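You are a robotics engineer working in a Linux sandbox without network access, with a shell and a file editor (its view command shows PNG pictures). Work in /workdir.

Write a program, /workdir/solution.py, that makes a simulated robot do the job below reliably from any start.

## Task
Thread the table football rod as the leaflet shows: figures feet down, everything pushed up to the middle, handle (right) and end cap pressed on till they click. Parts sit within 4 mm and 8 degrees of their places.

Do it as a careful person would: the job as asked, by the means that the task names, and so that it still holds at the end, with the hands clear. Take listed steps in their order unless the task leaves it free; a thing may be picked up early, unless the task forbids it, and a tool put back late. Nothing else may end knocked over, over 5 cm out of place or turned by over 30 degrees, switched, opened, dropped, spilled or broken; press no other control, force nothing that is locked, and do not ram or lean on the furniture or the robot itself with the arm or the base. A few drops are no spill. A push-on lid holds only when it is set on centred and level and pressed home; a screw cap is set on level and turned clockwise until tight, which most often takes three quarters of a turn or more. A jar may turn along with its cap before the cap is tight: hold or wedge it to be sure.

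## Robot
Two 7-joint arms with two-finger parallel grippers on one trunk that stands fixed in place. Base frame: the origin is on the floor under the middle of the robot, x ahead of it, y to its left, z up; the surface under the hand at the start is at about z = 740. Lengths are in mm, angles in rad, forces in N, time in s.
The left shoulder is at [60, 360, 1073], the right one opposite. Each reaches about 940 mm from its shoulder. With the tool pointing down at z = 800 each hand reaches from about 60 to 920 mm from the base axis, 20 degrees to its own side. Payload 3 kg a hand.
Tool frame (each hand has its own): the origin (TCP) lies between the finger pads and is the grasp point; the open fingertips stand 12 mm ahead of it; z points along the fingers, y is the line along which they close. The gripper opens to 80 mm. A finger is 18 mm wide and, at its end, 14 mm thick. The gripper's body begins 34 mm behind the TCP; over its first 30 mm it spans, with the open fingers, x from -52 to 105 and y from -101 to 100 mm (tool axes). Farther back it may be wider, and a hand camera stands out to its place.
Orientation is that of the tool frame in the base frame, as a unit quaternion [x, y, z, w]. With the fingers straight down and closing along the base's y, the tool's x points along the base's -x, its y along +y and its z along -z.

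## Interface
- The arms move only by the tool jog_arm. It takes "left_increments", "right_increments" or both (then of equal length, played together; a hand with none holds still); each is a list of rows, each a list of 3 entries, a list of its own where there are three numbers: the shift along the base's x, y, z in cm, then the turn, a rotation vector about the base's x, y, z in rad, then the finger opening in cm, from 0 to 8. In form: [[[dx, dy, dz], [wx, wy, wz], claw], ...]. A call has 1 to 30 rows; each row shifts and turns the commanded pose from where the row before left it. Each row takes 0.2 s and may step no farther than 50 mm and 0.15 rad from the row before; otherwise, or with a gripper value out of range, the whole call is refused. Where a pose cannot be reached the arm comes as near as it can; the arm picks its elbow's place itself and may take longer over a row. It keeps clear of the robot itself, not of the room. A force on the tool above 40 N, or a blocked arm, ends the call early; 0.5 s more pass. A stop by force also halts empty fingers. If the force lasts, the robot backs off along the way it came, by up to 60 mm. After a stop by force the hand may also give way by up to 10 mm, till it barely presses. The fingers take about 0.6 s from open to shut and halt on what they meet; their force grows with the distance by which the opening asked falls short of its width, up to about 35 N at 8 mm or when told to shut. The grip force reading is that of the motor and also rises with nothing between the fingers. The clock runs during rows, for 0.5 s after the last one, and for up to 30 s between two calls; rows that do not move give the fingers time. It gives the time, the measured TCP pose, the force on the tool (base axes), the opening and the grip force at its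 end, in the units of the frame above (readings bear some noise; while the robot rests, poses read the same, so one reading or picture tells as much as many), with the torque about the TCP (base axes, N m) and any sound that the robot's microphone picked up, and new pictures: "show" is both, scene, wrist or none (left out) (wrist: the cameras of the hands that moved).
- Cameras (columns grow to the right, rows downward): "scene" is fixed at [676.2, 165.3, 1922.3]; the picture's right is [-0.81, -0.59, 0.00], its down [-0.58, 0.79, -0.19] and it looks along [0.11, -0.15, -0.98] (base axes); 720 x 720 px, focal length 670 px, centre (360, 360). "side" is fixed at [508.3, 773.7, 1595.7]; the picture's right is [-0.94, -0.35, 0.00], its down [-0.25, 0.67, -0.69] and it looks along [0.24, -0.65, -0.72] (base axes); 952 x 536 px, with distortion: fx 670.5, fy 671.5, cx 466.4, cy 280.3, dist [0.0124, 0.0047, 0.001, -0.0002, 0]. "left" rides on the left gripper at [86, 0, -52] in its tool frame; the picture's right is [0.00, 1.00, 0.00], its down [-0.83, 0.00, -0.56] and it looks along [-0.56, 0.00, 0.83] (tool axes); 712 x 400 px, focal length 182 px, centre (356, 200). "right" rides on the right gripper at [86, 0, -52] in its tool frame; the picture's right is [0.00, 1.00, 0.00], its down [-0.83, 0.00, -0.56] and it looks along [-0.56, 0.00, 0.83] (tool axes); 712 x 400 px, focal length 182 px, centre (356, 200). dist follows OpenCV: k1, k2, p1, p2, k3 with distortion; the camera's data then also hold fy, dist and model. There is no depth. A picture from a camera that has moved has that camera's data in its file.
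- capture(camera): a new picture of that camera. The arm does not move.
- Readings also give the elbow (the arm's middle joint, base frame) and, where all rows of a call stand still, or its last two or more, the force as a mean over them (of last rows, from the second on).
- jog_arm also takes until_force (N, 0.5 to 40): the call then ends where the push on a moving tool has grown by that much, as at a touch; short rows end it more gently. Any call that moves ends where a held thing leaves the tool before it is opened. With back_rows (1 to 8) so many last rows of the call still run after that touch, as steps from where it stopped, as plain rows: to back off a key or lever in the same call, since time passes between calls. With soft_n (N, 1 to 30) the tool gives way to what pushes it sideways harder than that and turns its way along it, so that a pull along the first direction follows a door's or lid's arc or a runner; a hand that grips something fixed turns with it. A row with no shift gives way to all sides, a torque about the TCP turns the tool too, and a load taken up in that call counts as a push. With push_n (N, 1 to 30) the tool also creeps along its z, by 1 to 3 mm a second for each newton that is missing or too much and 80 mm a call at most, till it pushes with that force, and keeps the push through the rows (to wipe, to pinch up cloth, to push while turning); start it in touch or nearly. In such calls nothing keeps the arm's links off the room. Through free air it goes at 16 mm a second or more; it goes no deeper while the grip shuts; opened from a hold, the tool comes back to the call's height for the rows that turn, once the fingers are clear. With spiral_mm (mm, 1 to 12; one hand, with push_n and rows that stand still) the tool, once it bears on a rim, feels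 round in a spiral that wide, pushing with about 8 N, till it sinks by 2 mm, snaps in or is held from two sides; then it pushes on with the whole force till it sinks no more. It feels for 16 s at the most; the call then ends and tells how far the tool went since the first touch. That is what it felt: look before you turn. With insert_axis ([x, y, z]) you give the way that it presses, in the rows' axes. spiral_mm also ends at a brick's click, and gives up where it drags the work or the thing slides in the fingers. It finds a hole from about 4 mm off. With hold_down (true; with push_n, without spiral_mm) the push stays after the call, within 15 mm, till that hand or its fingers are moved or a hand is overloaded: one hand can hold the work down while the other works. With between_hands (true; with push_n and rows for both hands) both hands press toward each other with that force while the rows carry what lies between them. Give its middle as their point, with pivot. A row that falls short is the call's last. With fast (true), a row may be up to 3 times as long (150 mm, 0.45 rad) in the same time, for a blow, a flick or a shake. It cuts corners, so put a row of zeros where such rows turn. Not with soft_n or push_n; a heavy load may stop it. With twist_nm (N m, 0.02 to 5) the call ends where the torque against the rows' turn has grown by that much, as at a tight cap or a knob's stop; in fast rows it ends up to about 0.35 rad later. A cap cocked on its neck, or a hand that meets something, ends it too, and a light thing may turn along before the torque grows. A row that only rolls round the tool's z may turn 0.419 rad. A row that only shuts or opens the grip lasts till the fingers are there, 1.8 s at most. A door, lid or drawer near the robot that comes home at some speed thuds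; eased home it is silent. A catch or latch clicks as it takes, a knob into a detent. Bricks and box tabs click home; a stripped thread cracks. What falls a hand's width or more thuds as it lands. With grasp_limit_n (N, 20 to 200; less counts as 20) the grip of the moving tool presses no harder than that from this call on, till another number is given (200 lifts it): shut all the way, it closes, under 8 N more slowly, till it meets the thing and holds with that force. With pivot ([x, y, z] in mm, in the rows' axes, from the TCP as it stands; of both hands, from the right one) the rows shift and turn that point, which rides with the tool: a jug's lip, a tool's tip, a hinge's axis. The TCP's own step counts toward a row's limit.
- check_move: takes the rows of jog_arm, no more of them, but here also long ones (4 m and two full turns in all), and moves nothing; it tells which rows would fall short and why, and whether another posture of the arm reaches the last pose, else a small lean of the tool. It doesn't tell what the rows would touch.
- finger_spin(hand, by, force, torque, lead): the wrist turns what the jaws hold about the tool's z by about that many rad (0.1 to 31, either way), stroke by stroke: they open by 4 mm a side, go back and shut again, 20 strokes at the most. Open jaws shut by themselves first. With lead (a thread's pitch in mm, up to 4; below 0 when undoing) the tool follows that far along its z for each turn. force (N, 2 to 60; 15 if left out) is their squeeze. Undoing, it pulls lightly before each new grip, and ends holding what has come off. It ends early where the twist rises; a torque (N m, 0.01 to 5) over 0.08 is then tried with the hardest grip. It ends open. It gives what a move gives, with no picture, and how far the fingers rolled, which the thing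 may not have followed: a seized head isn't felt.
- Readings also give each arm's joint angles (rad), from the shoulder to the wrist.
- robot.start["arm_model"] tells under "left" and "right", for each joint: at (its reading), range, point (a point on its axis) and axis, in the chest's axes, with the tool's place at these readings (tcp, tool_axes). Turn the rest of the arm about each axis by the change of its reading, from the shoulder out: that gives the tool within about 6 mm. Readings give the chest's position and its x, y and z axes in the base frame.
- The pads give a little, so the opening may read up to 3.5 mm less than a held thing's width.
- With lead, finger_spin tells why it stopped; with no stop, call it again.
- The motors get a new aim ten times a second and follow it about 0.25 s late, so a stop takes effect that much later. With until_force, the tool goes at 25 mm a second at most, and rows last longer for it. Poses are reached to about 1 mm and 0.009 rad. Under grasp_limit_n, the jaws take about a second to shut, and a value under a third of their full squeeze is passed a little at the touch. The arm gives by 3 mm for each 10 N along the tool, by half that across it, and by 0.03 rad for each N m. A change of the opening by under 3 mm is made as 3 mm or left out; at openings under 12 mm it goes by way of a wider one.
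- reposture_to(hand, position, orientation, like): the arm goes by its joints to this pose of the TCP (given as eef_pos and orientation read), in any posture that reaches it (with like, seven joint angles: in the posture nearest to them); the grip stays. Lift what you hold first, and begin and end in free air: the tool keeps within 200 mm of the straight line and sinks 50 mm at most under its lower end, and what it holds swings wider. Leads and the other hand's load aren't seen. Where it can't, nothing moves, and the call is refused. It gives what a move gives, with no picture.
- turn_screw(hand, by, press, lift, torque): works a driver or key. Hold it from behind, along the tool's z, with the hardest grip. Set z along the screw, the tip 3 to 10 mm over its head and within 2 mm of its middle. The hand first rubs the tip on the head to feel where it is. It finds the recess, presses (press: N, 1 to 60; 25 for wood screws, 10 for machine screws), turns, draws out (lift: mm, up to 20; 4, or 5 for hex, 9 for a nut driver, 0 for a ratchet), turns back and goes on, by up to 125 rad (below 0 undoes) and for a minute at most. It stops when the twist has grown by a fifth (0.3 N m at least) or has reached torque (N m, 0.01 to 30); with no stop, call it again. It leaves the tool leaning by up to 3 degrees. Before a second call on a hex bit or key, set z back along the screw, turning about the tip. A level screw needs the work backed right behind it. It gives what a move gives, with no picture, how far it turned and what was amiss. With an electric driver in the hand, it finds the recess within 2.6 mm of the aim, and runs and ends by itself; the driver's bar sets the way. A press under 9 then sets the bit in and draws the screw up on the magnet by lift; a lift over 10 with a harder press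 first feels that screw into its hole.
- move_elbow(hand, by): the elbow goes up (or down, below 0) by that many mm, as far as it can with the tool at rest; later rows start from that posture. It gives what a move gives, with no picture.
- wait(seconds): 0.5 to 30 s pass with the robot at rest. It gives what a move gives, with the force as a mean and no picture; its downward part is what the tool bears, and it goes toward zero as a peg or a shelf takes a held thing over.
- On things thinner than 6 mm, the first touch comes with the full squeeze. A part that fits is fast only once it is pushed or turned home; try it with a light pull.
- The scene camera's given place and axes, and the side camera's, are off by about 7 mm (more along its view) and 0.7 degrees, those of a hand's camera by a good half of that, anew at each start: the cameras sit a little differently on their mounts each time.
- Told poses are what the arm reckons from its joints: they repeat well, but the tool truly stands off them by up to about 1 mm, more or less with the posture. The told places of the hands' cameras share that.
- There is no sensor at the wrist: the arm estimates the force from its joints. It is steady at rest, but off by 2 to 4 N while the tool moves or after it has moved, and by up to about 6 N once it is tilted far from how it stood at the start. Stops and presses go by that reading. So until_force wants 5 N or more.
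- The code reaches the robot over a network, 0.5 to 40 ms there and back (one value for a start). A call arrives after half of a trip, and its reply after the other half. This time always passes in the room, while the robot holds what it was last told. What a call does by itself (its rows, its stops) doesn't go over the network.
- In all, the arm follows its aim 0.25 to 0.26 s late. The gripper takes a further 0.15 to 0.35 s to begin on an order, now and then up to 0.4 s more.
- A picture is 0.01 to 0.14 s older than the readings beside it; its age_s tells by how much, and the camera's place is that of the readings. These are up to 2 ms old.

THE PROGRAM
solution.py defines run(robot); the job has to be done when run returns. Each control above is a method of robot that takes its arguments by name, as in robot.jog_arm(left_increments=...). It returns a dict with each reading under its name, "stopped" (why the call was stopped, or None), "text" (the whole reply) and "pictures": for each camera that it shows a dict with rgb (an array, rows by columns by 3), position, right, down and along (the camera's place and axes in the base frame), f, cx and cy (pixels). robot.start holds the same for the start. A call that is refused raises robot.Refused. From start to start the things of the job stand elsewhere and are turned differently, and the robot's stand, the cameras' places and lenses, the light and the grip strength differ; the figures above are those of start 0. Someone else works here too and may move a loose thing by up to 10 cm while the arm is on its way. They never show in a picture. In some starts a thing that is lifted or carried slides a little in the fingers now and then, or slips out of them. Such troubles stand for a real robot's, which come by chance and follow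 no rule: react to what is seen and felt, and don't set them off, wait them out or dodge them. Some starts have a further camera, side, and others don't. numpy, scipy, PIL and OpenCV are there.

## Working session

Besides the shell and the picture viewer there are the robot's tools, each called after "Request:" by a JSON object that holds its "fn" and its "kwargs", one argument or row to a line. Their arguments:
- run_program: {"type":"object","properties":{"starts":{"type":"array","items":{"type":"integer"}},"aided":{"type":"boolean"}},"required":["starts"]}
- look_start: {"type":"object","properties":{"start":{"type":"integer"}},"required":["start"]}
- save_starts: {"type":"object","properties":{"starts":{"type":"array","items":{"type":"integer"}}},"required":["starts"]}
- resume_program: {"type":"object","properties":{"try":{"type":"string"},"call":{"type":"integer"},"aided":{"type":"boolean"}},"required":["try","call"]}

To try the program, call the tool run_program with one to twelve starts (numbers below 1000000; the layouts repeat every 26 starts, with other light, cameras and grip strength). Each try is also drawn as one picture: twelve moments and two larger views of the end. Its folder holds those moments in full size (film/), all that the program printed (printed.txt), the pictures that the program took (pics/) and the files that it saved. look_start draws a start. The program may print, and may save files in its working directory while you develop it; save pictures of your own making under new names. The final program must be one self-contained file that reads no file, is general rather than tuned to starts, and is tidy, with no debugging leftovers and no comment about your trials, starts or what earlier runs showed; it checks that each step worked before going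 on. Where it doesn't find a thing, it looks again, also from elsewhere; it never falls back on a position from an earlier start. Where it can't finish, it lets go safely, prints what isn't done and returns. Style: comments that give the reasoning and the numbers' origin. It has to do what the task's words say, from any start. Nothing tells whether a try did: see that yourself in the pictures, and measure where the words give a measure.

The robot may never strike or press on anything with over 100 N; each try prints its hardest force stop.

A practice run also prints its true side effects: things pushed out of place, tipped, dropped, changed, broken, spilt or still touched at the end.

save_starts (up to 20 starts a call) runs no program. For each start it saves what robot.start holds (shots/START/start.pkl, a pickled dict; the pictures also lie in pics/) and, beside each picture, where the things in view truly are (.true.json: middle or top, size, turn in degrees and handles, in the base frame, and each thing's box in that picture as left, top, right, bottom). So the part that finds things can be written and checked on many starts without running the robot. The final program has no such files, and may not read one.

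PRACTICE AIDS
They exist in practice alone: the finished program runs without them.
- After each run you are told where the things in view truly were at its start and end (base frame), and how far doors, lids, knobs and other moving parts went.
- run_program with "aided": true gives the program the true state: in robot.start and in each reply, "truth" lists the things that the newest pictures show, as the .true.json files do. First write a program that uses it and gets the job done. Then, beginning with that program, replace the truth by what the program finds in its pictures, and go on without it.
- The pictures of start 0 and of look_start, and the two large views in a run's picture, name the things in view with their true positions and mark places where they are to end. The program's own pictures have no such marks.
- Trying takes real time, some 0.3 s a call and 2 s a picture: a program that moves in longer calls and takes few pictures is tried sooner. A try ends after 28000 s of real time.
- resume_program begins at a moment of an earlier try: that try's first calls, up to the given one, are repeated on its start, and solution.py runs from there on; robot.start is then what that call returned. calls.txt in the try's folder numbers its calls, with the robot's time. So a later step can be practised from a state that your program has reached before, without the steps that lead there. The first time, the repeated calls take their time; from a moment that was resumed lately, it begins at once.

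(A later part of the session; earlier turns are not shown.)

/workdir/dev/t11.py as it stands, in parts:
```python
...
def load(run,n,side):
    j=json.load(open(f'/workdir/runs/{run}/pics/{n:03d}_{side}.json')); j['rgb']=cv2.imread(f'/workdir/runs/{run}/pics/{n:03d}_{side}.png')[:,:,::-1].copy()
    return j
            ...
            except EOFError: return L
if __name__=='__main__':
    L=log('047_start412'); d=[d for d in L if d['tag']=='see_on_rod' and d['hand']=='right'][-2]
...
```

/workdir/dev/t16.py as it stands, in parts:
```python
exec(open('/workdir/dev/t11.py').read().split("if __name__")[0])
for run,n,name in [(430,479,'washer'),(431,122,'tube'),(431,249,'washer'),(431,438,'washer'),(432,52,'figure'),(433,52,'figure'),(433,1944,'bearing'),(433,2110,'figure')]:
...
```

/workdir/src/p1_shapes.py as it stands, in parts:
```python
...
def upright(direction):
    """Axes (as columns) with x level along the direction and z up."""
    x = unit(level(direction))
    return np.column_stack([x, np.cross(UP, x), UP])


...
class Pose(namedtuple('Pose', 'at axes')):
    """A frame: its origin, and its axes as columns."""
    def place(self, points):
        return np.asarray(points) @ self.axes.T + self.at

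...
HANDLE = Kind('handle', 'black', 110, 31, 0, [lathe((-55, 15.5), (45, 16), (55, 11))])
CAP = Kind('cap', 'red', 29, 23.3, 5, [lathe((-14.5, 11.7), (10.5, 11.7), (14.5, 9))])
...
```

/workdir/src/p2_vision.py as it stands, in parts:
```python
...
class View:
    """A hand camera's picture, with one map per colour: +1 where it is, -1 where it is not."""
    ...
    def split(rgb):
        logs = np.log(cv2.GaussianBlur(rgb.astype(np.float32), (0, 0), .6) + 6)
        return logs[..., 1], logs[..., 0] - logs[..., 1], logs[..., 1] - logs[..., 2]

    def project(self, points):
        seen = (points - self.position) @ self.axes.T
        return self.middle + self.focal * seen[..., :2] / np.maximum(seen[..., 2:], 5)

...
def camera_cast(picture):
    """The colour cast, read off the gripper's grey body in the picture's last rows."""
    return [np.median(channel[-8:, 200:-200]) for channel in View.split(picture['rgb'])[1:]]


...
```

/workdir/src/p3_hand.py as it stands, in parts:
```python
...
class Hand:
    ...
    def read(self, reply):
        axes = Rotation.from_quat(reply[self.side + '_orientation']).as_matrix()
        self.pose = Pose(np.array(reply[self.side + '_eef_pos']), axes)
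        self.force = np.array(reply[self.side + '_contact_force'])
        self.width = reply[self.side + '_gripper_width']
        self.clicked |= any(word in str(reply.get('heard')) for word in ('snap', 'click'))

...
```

Request:
{"fn": "run_program", "kwargs": {
  "starts": [500,501,502,503,504,505,506,507,508,509,510,511]
}}

```text
start 500: the program ran to its end; ended at 698 s after 498 calls; force stops 0; side effects: none; picture: runs/057_start500/film.png
truly, at the start (base frame, mm): football figure middle [775.0, -17.0, 800.0], turned -99.0 degrees; spacer tube middle [693.0, -50.0, 759.0], turned -99.0 degrees; football figure middle [766.0, -77.0, 800.0], turned -99.0 degrees; nylon washer middle [757.0, -131.0, 763.0], turned -99.0 degrees; buffer spring middle [675.0, -164.0, 758.0], turned -99.0 degrees; nylon washer middle [750.0, -177.0, 763.0], turned -99.0 degrees; rubber bumper middle [665.0, -231.0, 762.0], turned -99.0 degrees; rod bearing middle [655.0, -292.0, 765.0], turned -99.0 degrees; football figure middle [712.0, 131.0, 800.0], turned -105.0 degrees; spacer tube middle [650.0, 194.0, 759.0], turned -105.0 degrees; football figure middle [727.0, 189.0, 800.0], turned -105.0 degrees; nylon washer middle [741.0, 243.0, 763.0], turned -105.0 degrees; buffer spring middle [679.0, 305.0, 758.0], turned -105.0 degrees; nylon washer middle [753.0, 288.0, 763.0], turned -105.0 degrees; rubber bumper middle [696.0, 371.0, 762.0], turned -105.0 degrees; rod bearing middle [711.0, 431.0, 765.0], turned -105.0 degrees
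truly, at the end (base frame, mm): football figure middle [820.0, 10.0, 834.0], turned -90.0 degrees; spacer tube middle [820.0, -60.0, 854.0], turned -90.0 degrees; football figure middle [820.0, -129.0, 834.0], turned -90.0 degrees; nylon washer middle [820.0, -144.0, 854.0], turned -90.0 degrees; buffer spring middle [820.0, -166.0, 854.0], turned -90.0 degrees; nylon washer middle [820.0, -189.0, 854.0], turned -90.0 degrees; rubber bumper middle [820.0, -202.0, 854.0], turned -90.0 degrees; rod bearing middle [820.0, -229.0, 854.0], turned -90.0 degrees; football figure middle [819.0, 150.0, 834.0], turned -90.0 degrees; spacer tube middle [820.0, 220.0, 854.0], turned -90.0 degrees; football figure middle [820.0, 290.0, 834.0], turned -90.0 degrees; nylon washer middle [820.0, 304.0, 854.0], turned -90.0 degrees; buffer spring middle [820.0, 327.0, 854.0], turned -90.0 degrees; nylon washer middle [820.0, 350.0, 854.0], turned -89.0 degrees; rubber bumper middle [820.0, 363.0, 855.0], turned -89.0 degrees; rod bearing middle [820.0, 389.0, 854.0], turned -90.0 degrees
The rod is threaded.

start 501: the program ran to its end; ended at 657 s after 476 calls; force stops 0; side effects: none; picture: runs/057_start501/film.png
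truly, at the start (base frame, mm): football figure middle [699.0, 40.0, 800.0], turned -89.0 degrees; spacer tube middle [624.0, -7.0, 759.0], turned -89.0 degrees; football figure middle [700.0, -20.0, 800.0], turned -89.0 degrees; nylon washer middle [701.0, -75.0, 763.0], turned -89.0 degrees; buffer spring middle [626.0, -122.0, 758.0], turned -89.0 degrees; nylon washer middle [702.0, -122.0, 763.0], turned -89.0 degrees; rubber bumper middle [628.0, -190.0, 762.0], turned -89.0 degrees; rod bearing middle [629.0, -252.0, 765.0], turned -89.0 degrees; football figure middle [691.0, 121.0, 800.0], turned -102.0 degrees; spacer tube middle [626.0, 181.0, 759.0], turned -102.0 degrees; football figure middle [704.0, 179.0, 800.0], turned -102.0 degrees; nylon washer middle [716.0, 233.0, 763.0], turned -102.0 degrees; buffer spring middle [651.0, 293.0, 758.0], turned -102.0 degrees; nylon washer middle [726.0, 279.0, 763.0], turned -102.0 degrees; rubber bumper middle [666.0, 360.0, 762.0], turned -102.0 degrees; rod bearing middle [679.0, 420.0, 765.0], turned -102.0 degrees
truly, at the end (base frame, mm): football figure middle [819.0, 10.0, 835.0], turned -90.0 degrees; spacer tube middle [820.0, -60.0, 854.0], turned -90.0 degrees; football figure middle [820.0, -129.0, 834.0], turned -90.0 degrees; nylon washer middle [820.0, -144.0, 854.0], turned -90.0 degrees; buffer spring middle [820.0, -166.0, 854.0], turned -90.0 degrees; nylon washer middle [820.0, -189.0, 854.0], turned -90.0 degrees; rubber bumper middle [820.0, -202.0, 854.0], turned -90.0 degrees; rod bearing middle [820.0, -228.0, 854.0], turned -90.0 degrees; football figure middle [820.0, 150.0, 834.0], turned -90.0 degrees; spacer tube middle [820.0, 220.0, 854.0], turned -90.0 degrees; football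 figure middle [820.0, 290.0, 834.0], turned -90.0 degrees; nylon washer middle [820.0, 304.0, 854.0], turned -90.0 degrees; buffer spring middle [820.0, 327.0, 854.0], turned -90.0 degrees; nylon washer middle [820.0, 350.0, 854.0], turned -90.0 degrees; rubber bumper middle [820.0, 363.0, 854.0], turned -90.0 degrees; rod bearing middle [820.0, 389.0, 854.0], turned -90.0 degrees
The rod is threaded.

start 502: the program ran to its end; ended at 681 s after 492 calls; force stops 0; side effects: none; picture: runs/057_start502/film.png
truly, at the start (base frame, mm): football figure middle [706.0, 33.0, 800.0], turned -84.0 degrees; spacer tube middle [635.0, -20.0, 759.0], turned -84.0 degrees; football figure middle [712.0, -27.0, 800.0], turned -84.0 degrees; nylon washer middle [718.0, -81.0, 763.0], turned -84.0 degrees; buffer spring middle [647.0, -134.0, 758.0], turned -84.0 degrees; nylon washer middle [723.0, -128.0, 763.0], turned -84.0 degrees; rubber bumper middle [654.0, -202.0, 762.0], turned -84.0 degrees; rod bearing middle [661.0, -263.0, 765.0], turned -84.0 degrees; football figure middle [707.0, 134.0, 800.0], turned -87.0 degrees; spacer tube middle [629.0, 175.0, 759.0], turned -87.0 degrees; football figure middle [704.0, 194.0, 800.0], turned -87.0 degrees; nylon washer middle [701.0, 249.0, 763.0], turned -87.0 degrees; buffer spring middle [623.0, 290.0, 758.0], turned -87.0 degrees; nylon washer middle [699.0, 295.0, 763.0], turned -87.0 degrees; rubber bumper middle [620.0, 358.0, 762.0], turned -87.0 degrees; rod bearing middle [617.0, 420.0, 765.0], turned -87.0 degrees
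truly, at the end (base frame, mm): football figure middle [820.0, 10.0, 834.0], turned -90.0 degrees; spacer tube middle [820.0, -60.0, 854.0], turned -90.0 degrees; football figure middle [820.0, -130.0, 834.0], turned -90.0 degrees; nylon washer middle [820.0, -144.0, 854.0], turned -90.0 degrees; buffer spring middle [820.0, -167.0, 854.0], turned -90.0 degrees; nylon washer middle [820.0, -189.0, 854.0], turned -90.0 degrees; rubber bumper middle [820.0, -203.0, 854.0], turned -90.0 degrees; rod bearing middle [820.0, -229.0, 854.0], turned -90.0 degrees; football figure middle [820.0, 150.0, 834.0], turned -90.0 degrees; spacer tube middle [820.0, 220.0, 854.0], turned -90.0 degrees; football figure middle [820.0, 290.0, 834.0], turned -90.0 degrees; nylon washer middle [820.0, 304.0, 854.0], turned -90.0 degrees; buffer spring middle [820.0, 327.0, 854.0], turned -90.0 degrees; nylon washer middle [820.0, 349.0, 854.0], turned -90.0 degrees; rubber bumper middle [820.0, 363.0, 854.0], turned -90.0 degrees; rod bearing middle [820.0, 389.0, 854.0], turned -90.0 degrees
The rod is threaded.

start 503: the program ran to its end; ended at 701 s after 495 calls; force stops 0; side effects: none; picture: runs/057_start503/film.png
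truly, at the start (base frame, mm): football figure middle [700.0, 29.0, 800.0], turned -70.0 degrees; spacer tube middle [644.0, -40.0, 759.0], turned -70.0 degrees; football figure middle [721.0, -27.0, 800.0], turned -70.0 degrees; nylon washer middle [740.0, -79.0, 763.0], turned -70.0 degrees; buffer spring middle [684.0, -148.0, 758.0], turned -70.0 degrees; nylon washer middle [756.0, -123.0, 763.0], turned -70.0 degrees; rubber bumper middle [708.0, -211.0, 762.0], turned -70.0 degrees; rod bearing middle [729.0, -270.0, 765.0], turned -70.0 degrees; football figure middle [757.0, 187.0, 800.0], turned -79.0 degrees; spacer tube middle [674.0, 217.0, 759.0], turned -79.0 degrees; football figure middle [746.0, 246.0, 800.0], turned -79.0 degrees; nylon washer middle [735.0, 300.0, 763.0], turned -79.0 degrees; buffer spring middle [652.0, 330.0, 758.0], turned -79.0 degrees; nylon washer middle [726.0, 346.0, 763.0], turned -79.0 degrees; rubber bumper middle [639.0, 396.0, 762.0], turned -79.0 degrees; rod bearing middle [627.0, 457.0, 765.0], turned -79.0 degrees
truly, at the end (base frame, mm): football figure middle [820.0, 10.0, 834.0], turned -90.0 degrees; spacer tube middle [820.0, -60.0, 854.0], turned -90.0 degrees; football figure middle [820.0, -130.0, 834.0], turned -90.0 degrees; nylon washer middle [820.0, -144.0, 854.0], turned -90.0 degrees; buffer spring middle [820.0, -167.0, 854.0], turned -90.0 degrees; nylon washer middle [820.0, -189.0, 854.0], turned -90.0 degrees; rubber bumper middle [820.0, -203.0, 854.0], turned -90.0 degrees; rod bearing middle [820.0, -229.0, 854.0], turned -90.0 degrees; football figure middle [820.0, 150.0, 834.0], turned -90.0 degrees; spacer tube middle [820.0, 220.0, 854.0], turned -90.0 degrees; football figure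 middle [820.0, 290.0, 834.0], turned -90.0 degrees; nylon washer middle [820.0, 304.0, 854.0], turned -90.0 degrees; buffer spring middle [820.0, 327.0, 854.0], turned -90.0 degrees; nylon washer middle [820.0, 350.0, 854.0], turned -90.0 degrees; rubber bumper middle [820.0, 363.0, 854.0], turned -90.0 degrees; rod bearing middle [820.0, 389.0, 854.0], turned -90.0 degrees
The rod is threaded.

start 504: the program ran to its end; ended at 688 s after 495 calls; force stops 0; side effects: none; picture: runs/057_start504/film.png
truly, at the start (base frame, mm): football figure middle [723.0, 10.0, 800.0], turned -92.0 degrees; spacer tube middle [645.0, -32.0, 759.0], turned -92.0 degrees; football figure middle [720.0, -50.0, 800.0], turned -92.0 degrees; nylon washer middle [718.0, -105.0, 763.0], turned -92.0 degrees; buffer spring middle [640.0, -147.0, 758.0], turned -92.0 degrees; nylon washer middle [716.0, -152.0, 763.0], turned -92.0 degrees; rubber bumper middle [637.0, -215.0, 762.0], turned -92.0 degrees; rod bearing middle [635.0, -277.0, 765.0], turned -92.0 degrees; football figure middle [695.0, 214.0, 800.0], turned -103.0 degrees; spacer tube middle [631.0, 276.0, 759.0], turned -103.0 degrees; football figure middle [709.0, 273.0, 800.0], turned -103.0 degrees; nylon washer middle [722.0, 326.0, 763.0], turned -103.0 degrees; buffer spring middle [658.0, 388.0, 758.0], turned -103.0 degrees; nylon washer middle [732.0, 372.0, 763.0], turned -103.0 degrees; rubber bumper middle [674.0, 454.0, 762.0], turned -103.0 degrees; rod bearing middle [688.0, 514.0, 765.0], turned -103.0 degrees
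truly, at the end (base frame, mm): football figure middle [820.0, 10.0, 834.0], turned -90.0 degrees; spacer tube middle [820.0, -60.0, 854.0], turned -90.0 degrees; football figure middle [820.0, -129.0, 834.0], turned -90.0 degrees; nylon washer middle [820.0, -144.0, 854.0], turned -90.0 degrees; buffer spring middle [820.0, -166.0, 854.0], turned -90.0 degrees; nylon washer middle [820.0, -189.0, 854.0], turned -90.0 degrees; rubber bumper middle [820.0, -202.0, 854.0], turned -90.0 degrees; rod bearing middle [820.0, -228.0, 854.0], turned -90.0 degrees; football figure middle [820.0, 150.0, 834.0], turned -90.0 degrees; spacer tube middle [820.0, 220.0, 854.0], turned -90.0 degrees; football figure middle [820.0, 290.0, 834.0], turned -90.0 degrees; nylon washer middle [820.0, 304.0, 854.0], turned -90.0 degrees; buffer spring middle [820.0, 327.0, 854.0], turned -90.0 degrees; nylon washer middle [820.0, 349.0, 854.0], turned -90.0 degrees; rubber bumper middle [820.0, 363.0, 854.0], turned -90.0 degrees; rod bearing middle [820.0, 389.0, 854.0], turned -90.0 degrees
The rod is threaded.

start 505: the program ran to its end; ended at 672 s after 485 calls; force stops 1, the hardest at 40 N; side effects: none; picture: runs/057_start505/film.png
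truly, at the start (base frame, mm): football figure middle [767.0, -17.0, 800.0], turned -104.0 degrees; spacer tube middle [682.0, -42.0, 759.0], turned -104.0 degrees; football figure middle [752.0, -75.0, 800.0], turned -104.0 degrees; nylon washer middle [739.0, -128.0, 763.0], turned -104.0 degrees; buffer spring middle [654.0, -153.0, 758.0], turned -104.0 degrees; nylon washer middle [727.0, -174.0, 763.0], turned -104.0 degrees; rubber bumper middle [637.0, -219.0, 762.0], turned -104.0 degrees; rod bearing middle [622.0, -279.0, 765.0], turned -104.0 degrees; football figure middle [705.0, 111.0, 800.0], turned -94.0 degrees; spacer tube middle [632.0, 161.0, 759.0], turned -94.0 degrees; football figure middle [709.0, 171.0, 800.0], turned -94.0 degrees; nylon washer middle [713.0, 226.0, 763.0], turned -94.0 degrees; buffer spring middle [640.0, 276.0, 758.0], turned -94.0 degrees; nylon washer middle [716.0, 273.0, 763.0], turned -94.0 degrees; rubber bumper middle [644.0, 344.0, 762.0], turned -94.0 degrees; rod bearing middle [649.0, 405.0, 765.0], turned -94.0 degrees
truly, at the end (base frame, mm): football figure middle [820.0, 10.0, 834.0], turned -90.0 degrees; spacer tube middle [820.0, -60.0, 854.0], turned -90.0 degrees; football figure middle [820.0, -129.0, 834.0], turned -90.0 degrees; nylon washer middle [820.0, -144.0, 854.0], turned -90.0 degrees; buffer spring middle [820.0, -166.0, 854.0], turned -90.0 degrees; nylon washer middle [820.0, -189.0, 854.0], turned -90.0 degrees; rubber bumper middle [820.0, -202.0, 854.0], turned -90.0 degrees; rod bearing middle [820.0, -228.0, 854.0], turned -90.0 degrees; football figure middle [820.0, 150.0, 834.0], turned -90.0 degrees; spacer tube middle [820.0, 220.0, 854.0], turned -90.0 degrees;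 football figure middle [820.0, 290.0, 834.0], turned -90.0 degrees; nylon washer middle [820.0, 304.0, 854.0], turned -90.0 degrees; buffer spring middle [820.0, 327.0, 854.0], turned -90.0 degrees; nylon washer middle [820.0, 349.0, 854.0], turned -90.0 degrees; rubber bumper middle [820.0, 363.0, 854.0], turned -90.0 degrees; rod bearing middle [820.0, 389.0, 854.0], turned -90.0 degrees
The rod is threaded.

start 506: the program ran to its end; ended at 671 s after 487 calls; force stops 0; side effects: none; picture: runs/057_start506/film.png
truly, at the start (base frame, mm): football figure middle [713.0, 83.0, 800.0], turned -89.0 degrees; spacer tube middle [637.0, 37.0, 759.0], turned -89.0 degrees; football figure middle [713.0, 23.0, 800.0], turned -89.0 degrees; nylon washer middle [714.0, -32.0, 763.0], turned -89.0 degrees; buffer spring middle [638.0, -78.0, 758.0], turned -89.0 degrees; nylon washer middle [714.0, -79.0, 763.0], turned -89.0 degrees; rubber bumper middle [639.0, -146.0, 762.0], turned -89.0 degrees; rod bearing middle [639.0, -208.0, 765.0], turned -89.0 degrees; football figure middle [740.0, 228.0, 800.0], turned -81.0 degrees; spacer tube middle [657.0, 260.0, 759.0], turned -81.0 degrees; football figure middle [730.0, 287.0, 800.0], turned -81.0 degrees; nylon washer middle [721.0, 341.0, 763.0], turned -81.0 degrees; buffer spring middle [639.0, 374.0, 758.0], turned -81.0 degrees; nylon washer middle [714.0, 388.0, 763.0], turned -81.0 degrees; rubber bumper middle [628.0, 441.0, 762.0], turned -81.0 degrees; rod bearing middle [618.0, 502.0, 765.0], turned -81.0 degrees
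truly, at the end (base frame, mm): football figure middle [820.0, 10.0, 834.0], turned -90.0 degrees; spacer tube middle [820.0, -60.0, 854.0], turned -90.0 degrees; football figure middle [819.0, -129.0, 834.0], turned -90.0 degrees; nylon washer middle [820.0, -144.0, 854.0], turned -90.0 degrees; buffer spring middle [820.0, -166.0, 854.0], turned -90.0 degrees; nylon washer middle [820.0, -189.0, 854.0], turned -90.0 degrees; rubber bumper middle [820.0, -202.0, 854.0], turned -90.0 degrees; rod bearing middle [820.0, -228.0, 854.0], turned -90.0 degrees; football figure middle [820.0, 150.0, 834.0], turned -90.0 degrees; spacer tube middle [820.0, 220.0, 854.0], turned -90.0 degrees; football figure middle [820.0, 290.0, 834.0], turned -90.0 degrees; nylon washer middle [820.0, 304.0, 854.0], turned -90.0 degrees; buffer spring middle [820.0, 327.0, 854.0], turned -90.0 degrees; nylon washer middle [820.0, 349.0, 854.0], turned -90.0 degrees; rubber bumper middle [820.0, 363.0, 854.0], turned -90.0 degrees; rod bearing middle [820.0, 389.0, 854.0], turned -90.0 degrees
The rod is threaded.

start 507: the program ran to its end; ended at 663 s after 487 calls; force stops 1, the hardest at 40 N; side effects: none; picture: runs/057_start507/film.png
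truly, at the start (base frame, mm): football figure middle [770.0, -19.0, 800.0], turned -88.0 degrees; spacer tube middle [696.0, -67.0, 759.0], turned -88.0 degrees; football figure middle [773.0, -79.0, 800.0], turned -88.0 degrees; nylon washer middle [775.0, -134.0, 763.0], turned -88.0 degrees; buffer spring middle [701.0, -181.0, 758.0], turned -88.0 degrees; nylon washer middle [777.0, -181.0, 763.0], turned -88.0 degrees; rubber bumper middle [703.0, -249.0, 762.0], turned -88.0 degrees; rod bearing middle [705.0, -311.0, 765.0], turned -88.0 degrees; football figure middle [725.0, 228.0, 800.0], turned -94.0 degrees; spacer tube middle [652.0, 278.0, 759.0], turned -94.0 degrees; football figure middle [729.0, 288.0, 800.0], turned -94.0 degrees; nylon washer middle [733.0, 343.0, 763.0], turned -94.0 degrees; buffer spring middle [660.0, 393.0, 758.0], turned -94.0 degrees; nylon washer middle [736.0, 390.0, 763.0], turned -94.0 degrees; rubber bumper middle [664.0, 461.0, 762.0], turned -94.0 degrees; rod bearing middle [668.0, 523.0, 765.0], turned -94.0 degrees
truly, at the end (base frame, mm): football figure middle [820.0, 10.0, 834.0], turned -90.0 degrees; spacer tube middle [820.0, -60.0, 854.0], turned -90.0 degrees; football figure middle [820.0, -129.0, 834.0], turned -90.0 degrees; nylon washer middle [820.0, -144.0, 854.0], turned -90.0 degrees; buffer spring middle [820.0, -166.0, 854.0], turned -90.0 degrees; nylon washer middle [820.0, -189.0, 854.0], turned -90.0 degrees; rubber bumper middle [820.0, -202.0, 854.0], turned -90.0 degrees; rod bearing middle [820.0, -229.0, 854.0], turned -90.0 degrees; football figure middle [820.0, 151.0, 834.0], turned -90.0 degrees; spacer tube middle [820.0, 220.0, 854.0], turned -90.0 degrees; football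 figure middle [820.0, 291.0, 834.0], turned -90.0 degrees; nylon washer middle [820.0, 305.0, 854.0], turned -90.0 degrees; buffer spring middle [820.0, 328.0, 854.0], turned -90.0 degrees; nylon washer middle [820.0, 350.0, 854.0], turned -90.0 degrees; rubber bumper middle [820.0, 364.0, 854.0], turned -90.0 degrees; rod bearing middle [820.0, 390.0, 854.0], turned -90.0 degrees
The rod is threaded.

start 508: the program ran to its end; ended at 756 s after 562 calls; force stops 0; side effects: none; picture: runs/057_start508/film.png
truly, at the start (base frame, mm): football figure middle [700.0, 87.0, 800.0], turned -70.0 degrees; spacer tube middle [644.0, 19.0, 759.0], turned -70.0 degrees; football figure middle [720.0, 31.0, 800.0], turned -70.0 degrees; nylon washer middle [739.0, -21.0, 763.0], turned -70.0 degrees; buffer spring middle [683.0, -89.0, 758.0], turned -70.0 degrees; nylon washer middle [755.0, -65.0, 763.0], turned -70.0 degrees; rubber bumper middle [706.0, -153.0, 762.0], turned -70.0 degrees; rod bearing middle [727.0, -211.0, 765.0], turned -70.0 degrees; football figure middle [763.0, 225.0, 800.0], turned -81.0 degrees; spacer tube middle [681.0, 258.0, 759.0], turned -81.0 degrees; football figure middle [754.0, 284.0, 800.0], turned -81.0 degrees; nylon washer middle [745.0, 339.0, 763.0], turned -81.0 degrees; buffer spring middle [663.0, 371.0, 758.0], turned -81.0 degrees; nylon washer middle [738.0, 385.0, 763.0], turned -81.0 degrees; rubber bumper middle [653.0, 438.0, 762.0], turned -81.0 degrees; rod bearing middle [643.0, 500.0, 765.0], turned -81.0 degrees
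truly, at the end (base frame, mm): football figure middle [819.0, 10.0, 835.0], turned -90.0 degrees; spacer tube middle [820.0, -60.0, 854.0], turned -90.0 degrees; football figure middle [820.0, -130.0, 834.0], turned -90.0 degrees; nylon washer middle [820.0, -144.0, 854.0], turned -90.0 degrees; buffer spring middle [820.0, -167.0, 854.0], turned -90.0 degrees; nylon washer middle [820.0, -189.0, 854.0], turned -90.0 degrees; rubber bumper middle [820.0, -203.0, 854.0], turned -90.0 degrees; rod bearing middle [820.0, -229.0, 854.0], turned -90.0 degrees; football figure middle [820.0, 150.0, 834.0], turned 90.0 degrees; spacer tube middle [820.0, 220.0, 854.0], turned -90.0 degrees; football figure middle [820.0, 290.0, 834.0], turned -90.0 degrees; nylon washer middle [820.0, 304.0, 854.0], turned -90.0 degrees; buffer spring middle [820.0, 327.0, 854.0], turned -90.0 degrees; nylon washer middle [820.0, 349.0, 854.0], turned -90.0 degrees; rubber bumper middle [820.0, 363.0, 854.0], turned -90.0 degrees; rod bearing middle [820.0, 389.0, 855.0], turned -90.0 degrees
The rod is threaded.

start 509: the program ran to its end; ended at 680 s after 485 calls; force stops 0; side effects: none; picture: runs/057_start509/film.png
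truly, at the start (base frame, mm): football figure middle [712.0, 30.0, 800.0], turned -85.0 degrees; spacer tube middle [640.0, -22.0, 759.0], turned -85.0 degrees; football figure middle [717.0, -30.0, 800.0], turned -85.0 degrees; nylon washer middle [722.0, -85.0, 763.0], turned -85.0 degrees; buffer spring middle [650.0, -137.0, 758.0], turned -85.0 degrees; nylon washer middle [726.0, -132.0, 763.0], turned -85.0 degrees; rubber bumper middle [657.0, -204.0, 762.0], turned -85.0 degrees; rod bearing middle [662.0, -266.0, 765.0], turned -85.0 degrees; football figure middle [797.0, 227.0, 800.0], turned -71.0 degrees; spacer tube middle [711.0, 246.0, 759.0], turned -71.0 degrees; football figure middle [778.0, 284.0, 800.0], turned -71.0 degrees; nylon washer middle [760.0, 337.0, 763.0], turned -71.0 degrees; buffer spring middle [674.0, 355.0, 758.0], turned -71.0 degrees; nylon washer middle [746.0, 381.0, 763.0], turned -71.0 degrees; rubber bumper middle [653.0, 420.0, 762.0], turned -71.0 degrees; rod bearing middle [633.0, 478.0, 765.0], turned -71.0 degrees
truly, at the end (base frame, mm): football figure middle [820.0, 10.0, 834.0], turned -90.0 degrees; spacer tube middle [820.0, -60.0, 854.0], turned -90.0 degrees; football figure middle [820.0, -130.0, 834.0], turned -90.0 degrees; nylon washer middle [820.0, -144.0, 854.0], turned -90.0 degrees; buffer spring middle [820.0, -167.0, 854.0], turned -90.0 degrees; nylon washer middle [820.0, -189.0, 854.0], turned -90.0 degrees; rubber bumper middle [820.0, -203.0, 854.0], turned -90.0 degrees; rod bearing middle [820.0, -229.0, 854.0], turned -90.0 degrees; football figure middle [820.0, 150.0, 834.0], turned -90.0 degrees; spacer tube middle [820.0, 220.0, 854.0], turned -90.0 degrees; football figure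 middle [820.0, 290.0, 834.0], turned -90.0 degrees; nylon washer middle [820.0, 304.0, 854.0], turned -90.0 degrees; buffer spring middle [820.0, 327.0, 854.0], turned -90.0 degrees; nylon washer middle [820.0, 349.0, 854.0], turned -90.0 degrees; rubber bumper middle [820.0, 363.0, 854.0], turned -90.0 degrees; rod bearing middle [820.0, 389.0, 855.0], turned -90.0 degrees
The rod is threaded.

start 510: the program ran to its end; ended at 674 s after 501 calls; force stops 0; side effects: none; picture: runs/057_start510/film.png
truly, at the start (base frame, mm): football figure middle [717.0, -6.0, 800.0], turned -88.0 degrees; spacer tube middle [643.0, -54.0, 759.0], turned -88.0 degrees; football figure middle [720.0, -66.0, 800.0], turned -88.0 degrees; nylon washer middle [722.0, -121.0, 763.0], turned -88.0 degrees; buffer spring middle [647.0, -169.0, 758.0], turned -88.0 degrees; nylon washer middle [723.0, -168.0, 763.0], turned -88.0 degrees; rubber bumper middle [650.0, -237.0, 762.0], turned -88.0 degrees; rod bearing middle [652.0, -299.0, 765.0], turned -88.0 degrees; football figure middle [726.0, 180.0, 800.0], turned -98.0 degrees; spacer tube middle [657.0, 236.0, 759.0], turned -98.0 degrees; football figure middle [735.0, 239.0, 800.0], turned -98.0 degrees; nylon washer middle [743.0, 294.0, 763.0], turned -98.0 degrees; buffer spring middle [674.0, 349.0, 758.0], turned -98.0 degrees; nylon washer middle [750.0, 340.0, 763.0], turned -98.0 degrees; rubber bumper middle [684.0, 417.0, 762.0], turned -98.0 degrees; rod bearing middle [693.0, 478.0, 765.0], turned -98.0 degrees
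truly, at the end (base frame, mm): football figure middle [820.0, 10.0, 834.0], turned -90.0 degrees; spacer tube middle [820.0, -59.0, 854.0], turned -90.0 degrees; football figure middle [818.0, -129.0, 835.0], turned -90.0 degrees; nylon washer middle [820.0, -144.0, 854.0], turned -90.0 degrees; buffer spring middle [820.0, -166.0, 854.0], turned -90.0 degrees; nylon washer middle [820.0, -189.0, 854.0], turned -90.0 degrees; rubber bumper middle [820.0, -202.0, 854.0], turned -90.0 degrees; rod bearing middle [820.0, -228.0, 854.0], turned -90.0 degrees; football figure middle [820.0, 150.0, 834.0], turned -90.0 degrees; spacer tube middle [820.0, 220.0, 854.0], turned -90.0 degrees; football figure middle [820.0, 290.0, 834.0], turned -90.0 degrees; nylon washer middle [820.0, 305.0, 854.0], turned -90.0 degrees; buffer spring middle [820.0, 327.0, 854.0], turned -90.0 degrees; nylon washer middle [820.0, 350.0, 854.0], turned -90.0 degrees; rubber bumper middle [820.0, 363.0, 854.0], turned -90.0 degrees; rod bearing middle [820.0, 389.0, 854.0], turned -90.0 degrees
The rod is threaded.

start 511: the program ran to its end; ended at 678 s after 488 calls; force stops 0; side effects: none; picture: runs/057_start511/film.png
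truly, at the start (base frame, mm): football figure middle [700.0, 69.0, 800.0], turned -86.0 degrees; spacer tube middle [628.0, 19.0, 759.0], turned -86.0 degrees; football figure middle [705.0, 10.0, 800.0], turned -86.0 degrees; nylon washer middle [709.0, -45.0, 763.0], turned -86.0 degrees; buffer spring middle [636.0, -96.0, 758.0], turned -86.0 degrees; nylon washer middle [712.0, -92.0, 763.0], turned -86.0 degrees; rubber bumper middle [641.0, -163.0, 762.0], turned -86.0 degrees; rod bearing middle [646.0, -225.0, 765.0], turned -86.0 degrees; football figure middle [710.0, 146.0, 800.0], turned -90.0 degrees; spacer tube middle [634.0, 191.0, 759.0], turned -90.0 degrees; football figure middle [710.0, 206.0, 800.0], turned -90.0 degrees; nylon washer middle [710.0, 261.0, 763.0], turned -90.0 degrees; buffer spring middle [634.0, 306.0, 758.0], turned -90.0 degrees; nylon washer middle [710.0, 308.0, 763.0], turned -90.0 degrees; rubber bumper middle [634.0, 374.0, 762.0], turned -90.0 degrees; rod bearing middle [635.0, 436.0, 765.0], turned -90.0 degrees
truly, at the end (base frame, mm): football figure middle [820.0, 10.0, 834.0], turned -90.0 degrees; spacer tube middle [820.0, -60.0, 854.0], turned -90.0 degrees; football figure middle [820.0, -129.0, 834.0], turned -90.0 degrees; nylon washer middle [820.0, -144.0, 854.0], turned -90.0 degrees; buffer spring middle [820.0, -166.0, 854.0], turned -90.0 degrees; nylon washer middle [820.0, -189.0, 854.0], turned -90.0 degrees; rubber bumper middle [820.0, -202.0, 854.0], turned -90.0 degrees; rod bearing middle [820.0, -229.0, 854.0], turned -90.0 degrees; football figure middle [820.0, 150.0, 834.0], turned -90.0 degrees; spacer tube middle [820.0, 220.0, 854.0], turned -90.0 degrees; football figure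 middle [820.0, 290.0, 834.0], turned -90.0 degrees; nylon washer middle [820.0, 304.0, 854.0], turned -90.0 degrees; buffer spring middle [820.0, 327.0, 854.0], turned -90.0 degrees; nylon washer middle [820.0, 349.0, 854.0], turned -90.0 degrees; rubber bumper middle [820.0, 363.0, 854.0], turned -90.0 degrees; rod bearing middle [820.0, 389.0, 854.0], turned -90.0 degrees
The rod is threaded.
```

```bash
cd /workdir; ls runs/057_start508/film; python3 -c "
from PIL import Image
print(Image.open('runs/057_start508/film.png').size)"; for s in 505 507 508 510; do echo $s; grep -v "jog_arm$\|capture$\|check_move$" runs/057_start$s/calls.txt | head -8 | cut -c1-200; done; for s in 500 501 502 503 504 505 506 507 508 509 510 511; do echo -n "$s:$(grep -c capture runs/057_start$s/calls.txt) "; done
```

```text
00_0s.png
01_28s.png
02_65s.png
03_95s.png
04_140s.png
05_176s.png
06_249s.png
07_311s.png
08_430s.png
09_535s.png
10_696s.png
11_756s.png
(1280, 1000)
505
507
508
510
500:52 501:50 502:51 503:52 504:52 505:51 506:51 507:51 508:57 509:51 510:51 511:51 
```

View /workdir/runs/057_start508/film.png

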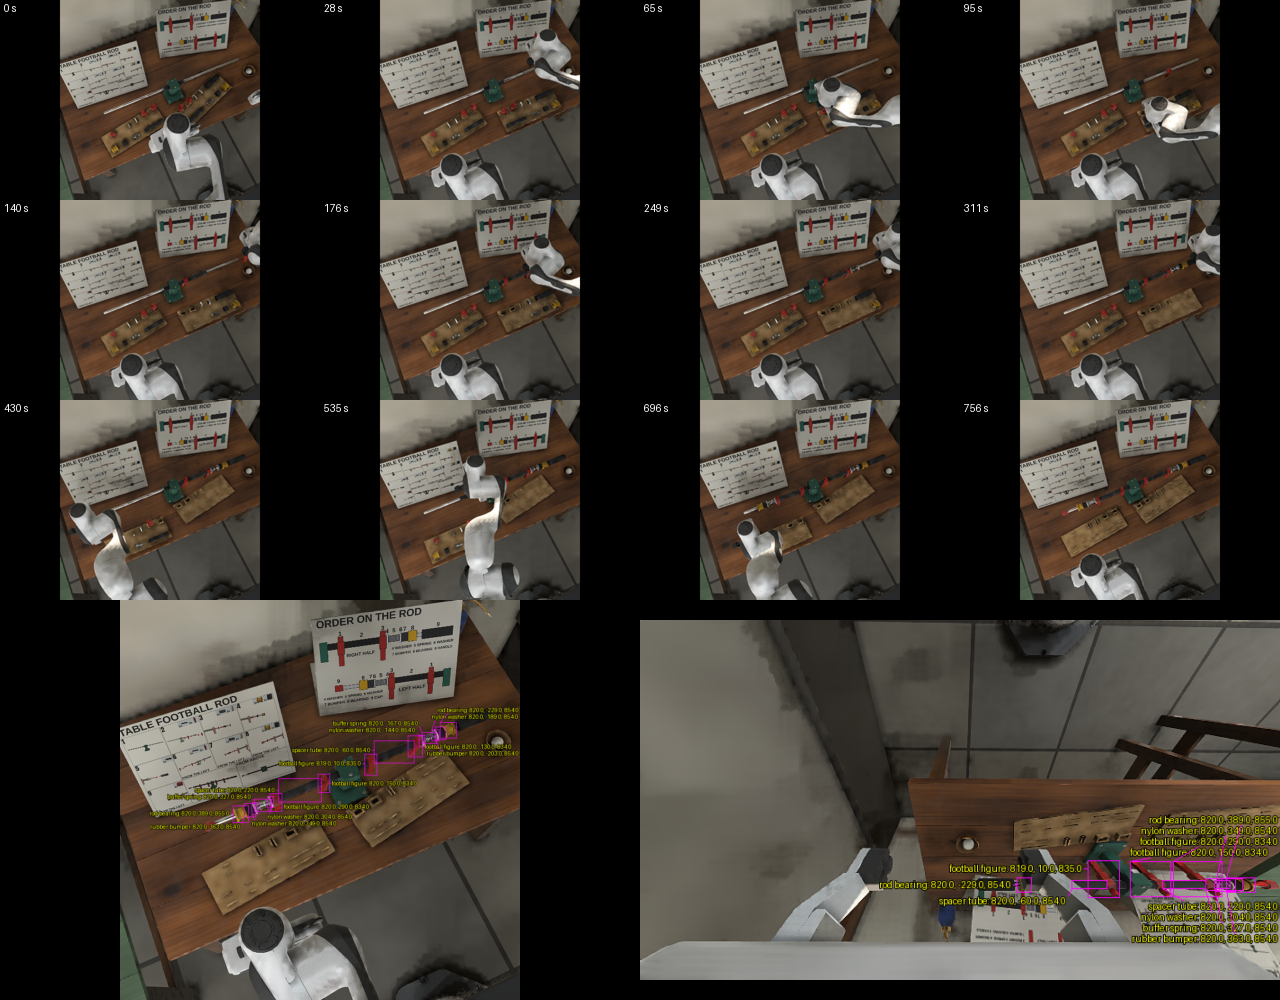

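```bash
cd /workdir; cat > dev/t19.py <<'E'
exec(open('/workdir/dev/t11.py').read().split("if __name__")[0])
import os
rod=lambda o:Pose(np.array([820,80,854.5]),upright(o*Y))
tiles=[]
for s in range(500,512):
    run=f'057_start{s}';row=[]
    for side,o,kind in ('right',-1,HANDLE),('left',1,CAP):
        best=None
        for f in sorted(glob.glob(f'runs/{run}/pics/*_{side}.json'),key=lambda f:int(os.path.basename(f).split('_')[0])):
            j=json.load(open(f)); p=np.array(j['position'])
            if abs(p[0]-820)<25 and o*(p[1]-80)>430 and p[2]>940: best=int(os.path.basename(f).split('_')[0])
        pic=load(run,best,side); v=View(pic,np.array(pic['position']),camera_cast(pic))
        c=v.project(rod(o).place([400,0,0])).astype(int)
        im=cv2.copyMakeBorder(pic['rgb'],150,150,150,150,cv2.BORDER_CONSTANT)[c[1]+150-150:c[1]+150+110,c[0]+150-50:c[0]+150+50].copy()
        cv2.putText(im,f'{s}',(2,12),0,.45,(255,255,0)); row.append(im)
    tiles.append(np.hstack(row))
cv2.imwrite('v/t19.png',np.vstack([np.hstack(tiles[:6]),np.hstack(tiles[6:])])[:,:,::-1])
fs=[cv2.resize(cv2.imread(sorted(glob.glob(f'runs/057_start{s}/film/*'))[-1]),(400,400),interpolation=cv2.INTER_AREA) for s in range(500,512)]
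cv2.imwrite('v/t19b.png',np.vstack([np.hstack(fs[i:i+4]) for i in (0,4,8)]))
ps=[]
for f in sorted(glob.glob('runs/057_start508/pics/*_left.json'),key=lambda f:int(os.path.basename(f).split('_')[0]))[1:14]:
    print(os.path.basename(f),np.round(json.load(open(f))['position']))
    ps.append(cv2.resize(cv2.imread(f[:-4]+'png'),(427,240)))
cv2.imwrite('v/t19c.png',np.vstack([np.hstack(ps[i:i+3]) for i in (1,4,7,10)]))
E
python3 dev/t19.py
```

```text
288_left.json [ 590.  364. 1002.]
291_left.json [ 587.  362. 1002.]
301_left.json [ 526.  362. 1002.]
330_left.json [684. 297. 937.]
344_left.json [ 534.  359. 1001.]
351_left.json [743. 596. 924.]
355_left.json [711. 681. 924.]
359_left.json [674. 522. 924.]
391_left.json [808. 650. 895.]
399_left.json [866. 588. 815.]
409_left.json [819. 546. 969.]
420_left.json [821. 373. 975.]
425_left.json [608. 305. 880.]
```

View /workdir/v/t19.png

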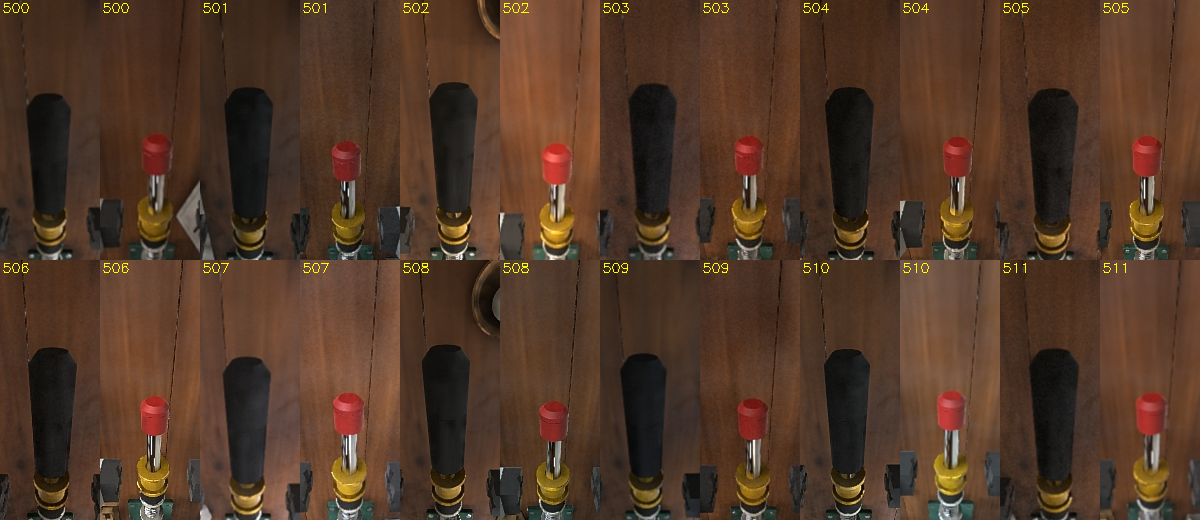

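View /workdir/v/t19b.png

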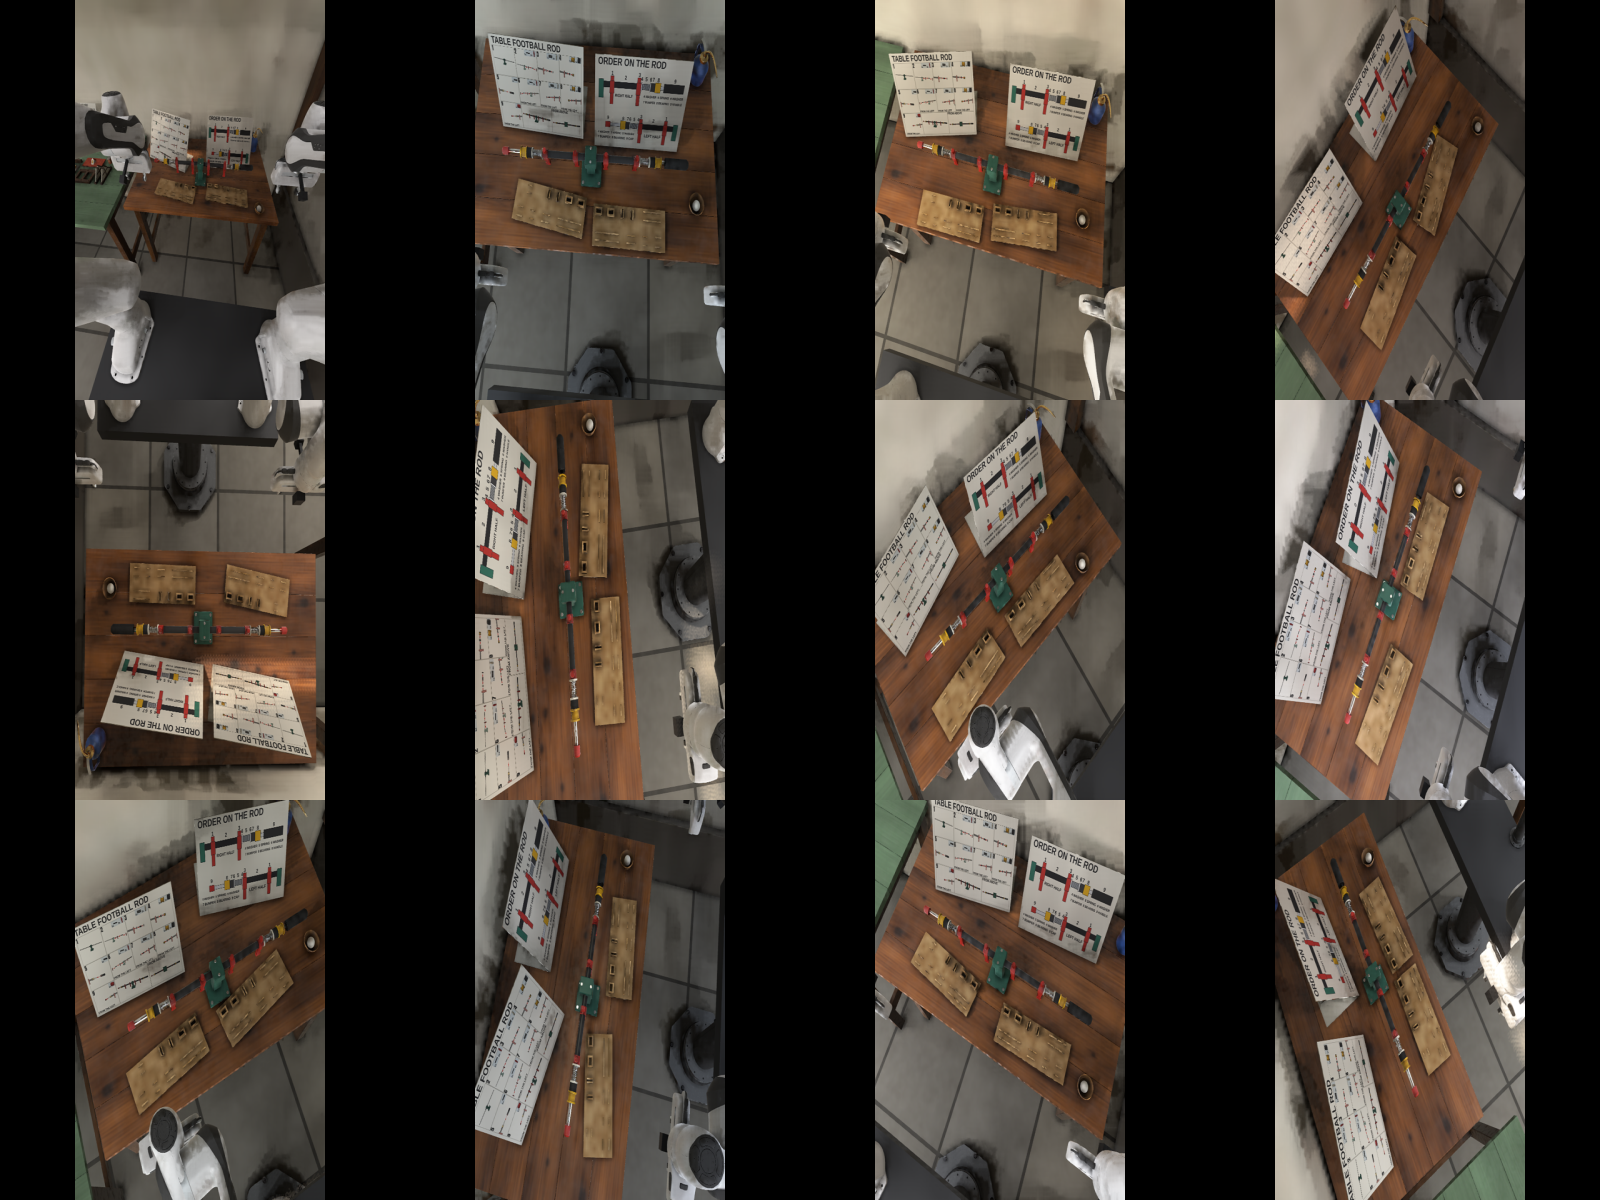

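View /workdir/v/t19c.png

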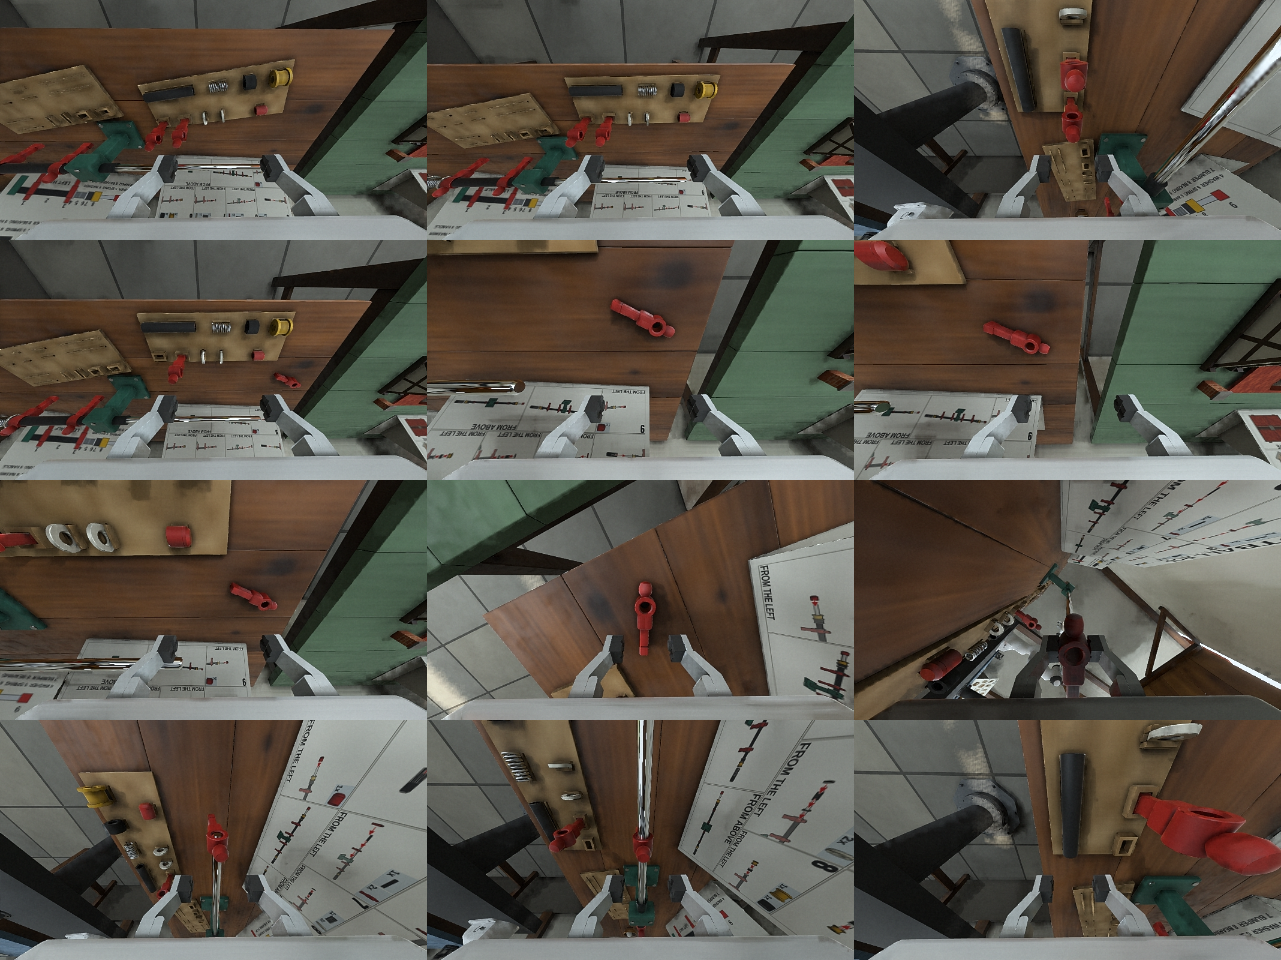

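```bash
cd /workdir; python3 - <<'E'
import glob,json,os
for s in range(500,512):
    P=[json.load(open(f))['position'] for side in('left','right') for f in glob.glob(f'runs/057_start{s}/pics/*_{side}.json') if not os.path.basename(f).startswith('000')]
    print(s,'overviews',sum(p[2]>995 for p in P),'close looks',sum(p[2]<=995 for p in P),end=' | ')
E
echo; md5sum solution.py old/final_057.py runs/057_start511/solution.py; grep -n "truth\|open(\|pickle\|_out\|import os" solution.py; grep -n "print(" solution.py
```

```text
500 overviews 12 close looks 40 | 501 overviews 10 close looks 40 | 502 overviews 10 close looks 41 | 503 overviews 11 close looks 41 | 504 overviews 12 close looks 40 | 505 overviews 11 close looks 40 | 506 overviews 11 close looks 40 | 507 overviews 11 close looks 40 | 508 overviews 12 close looks 45 | 509 overviews 11 close looks 40 | 510 overviews 11 close looks 40 | 511 overviews 11 close looks 40 | 
f945fac122aaca6059b95a144a249a5d  solution.py
f945fac122aaca6059b95a144a249a5d  old/final_057.py
f945fac122aaca6059b95a144a249a5d  runs/057_start511/solution.py
1158:    def draw_board_out(self):
1298:        if self.search_table(part, self.draw_board_out()):
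1565:                self.draw_board_out()
1731:                self.draw_board_out()
1769:        print(f'Nothing is done: {trouble}.')
1772:    print('Not done: ' + '; '.join(undone) + '.' if undone else 'The rod is threaded.')
```

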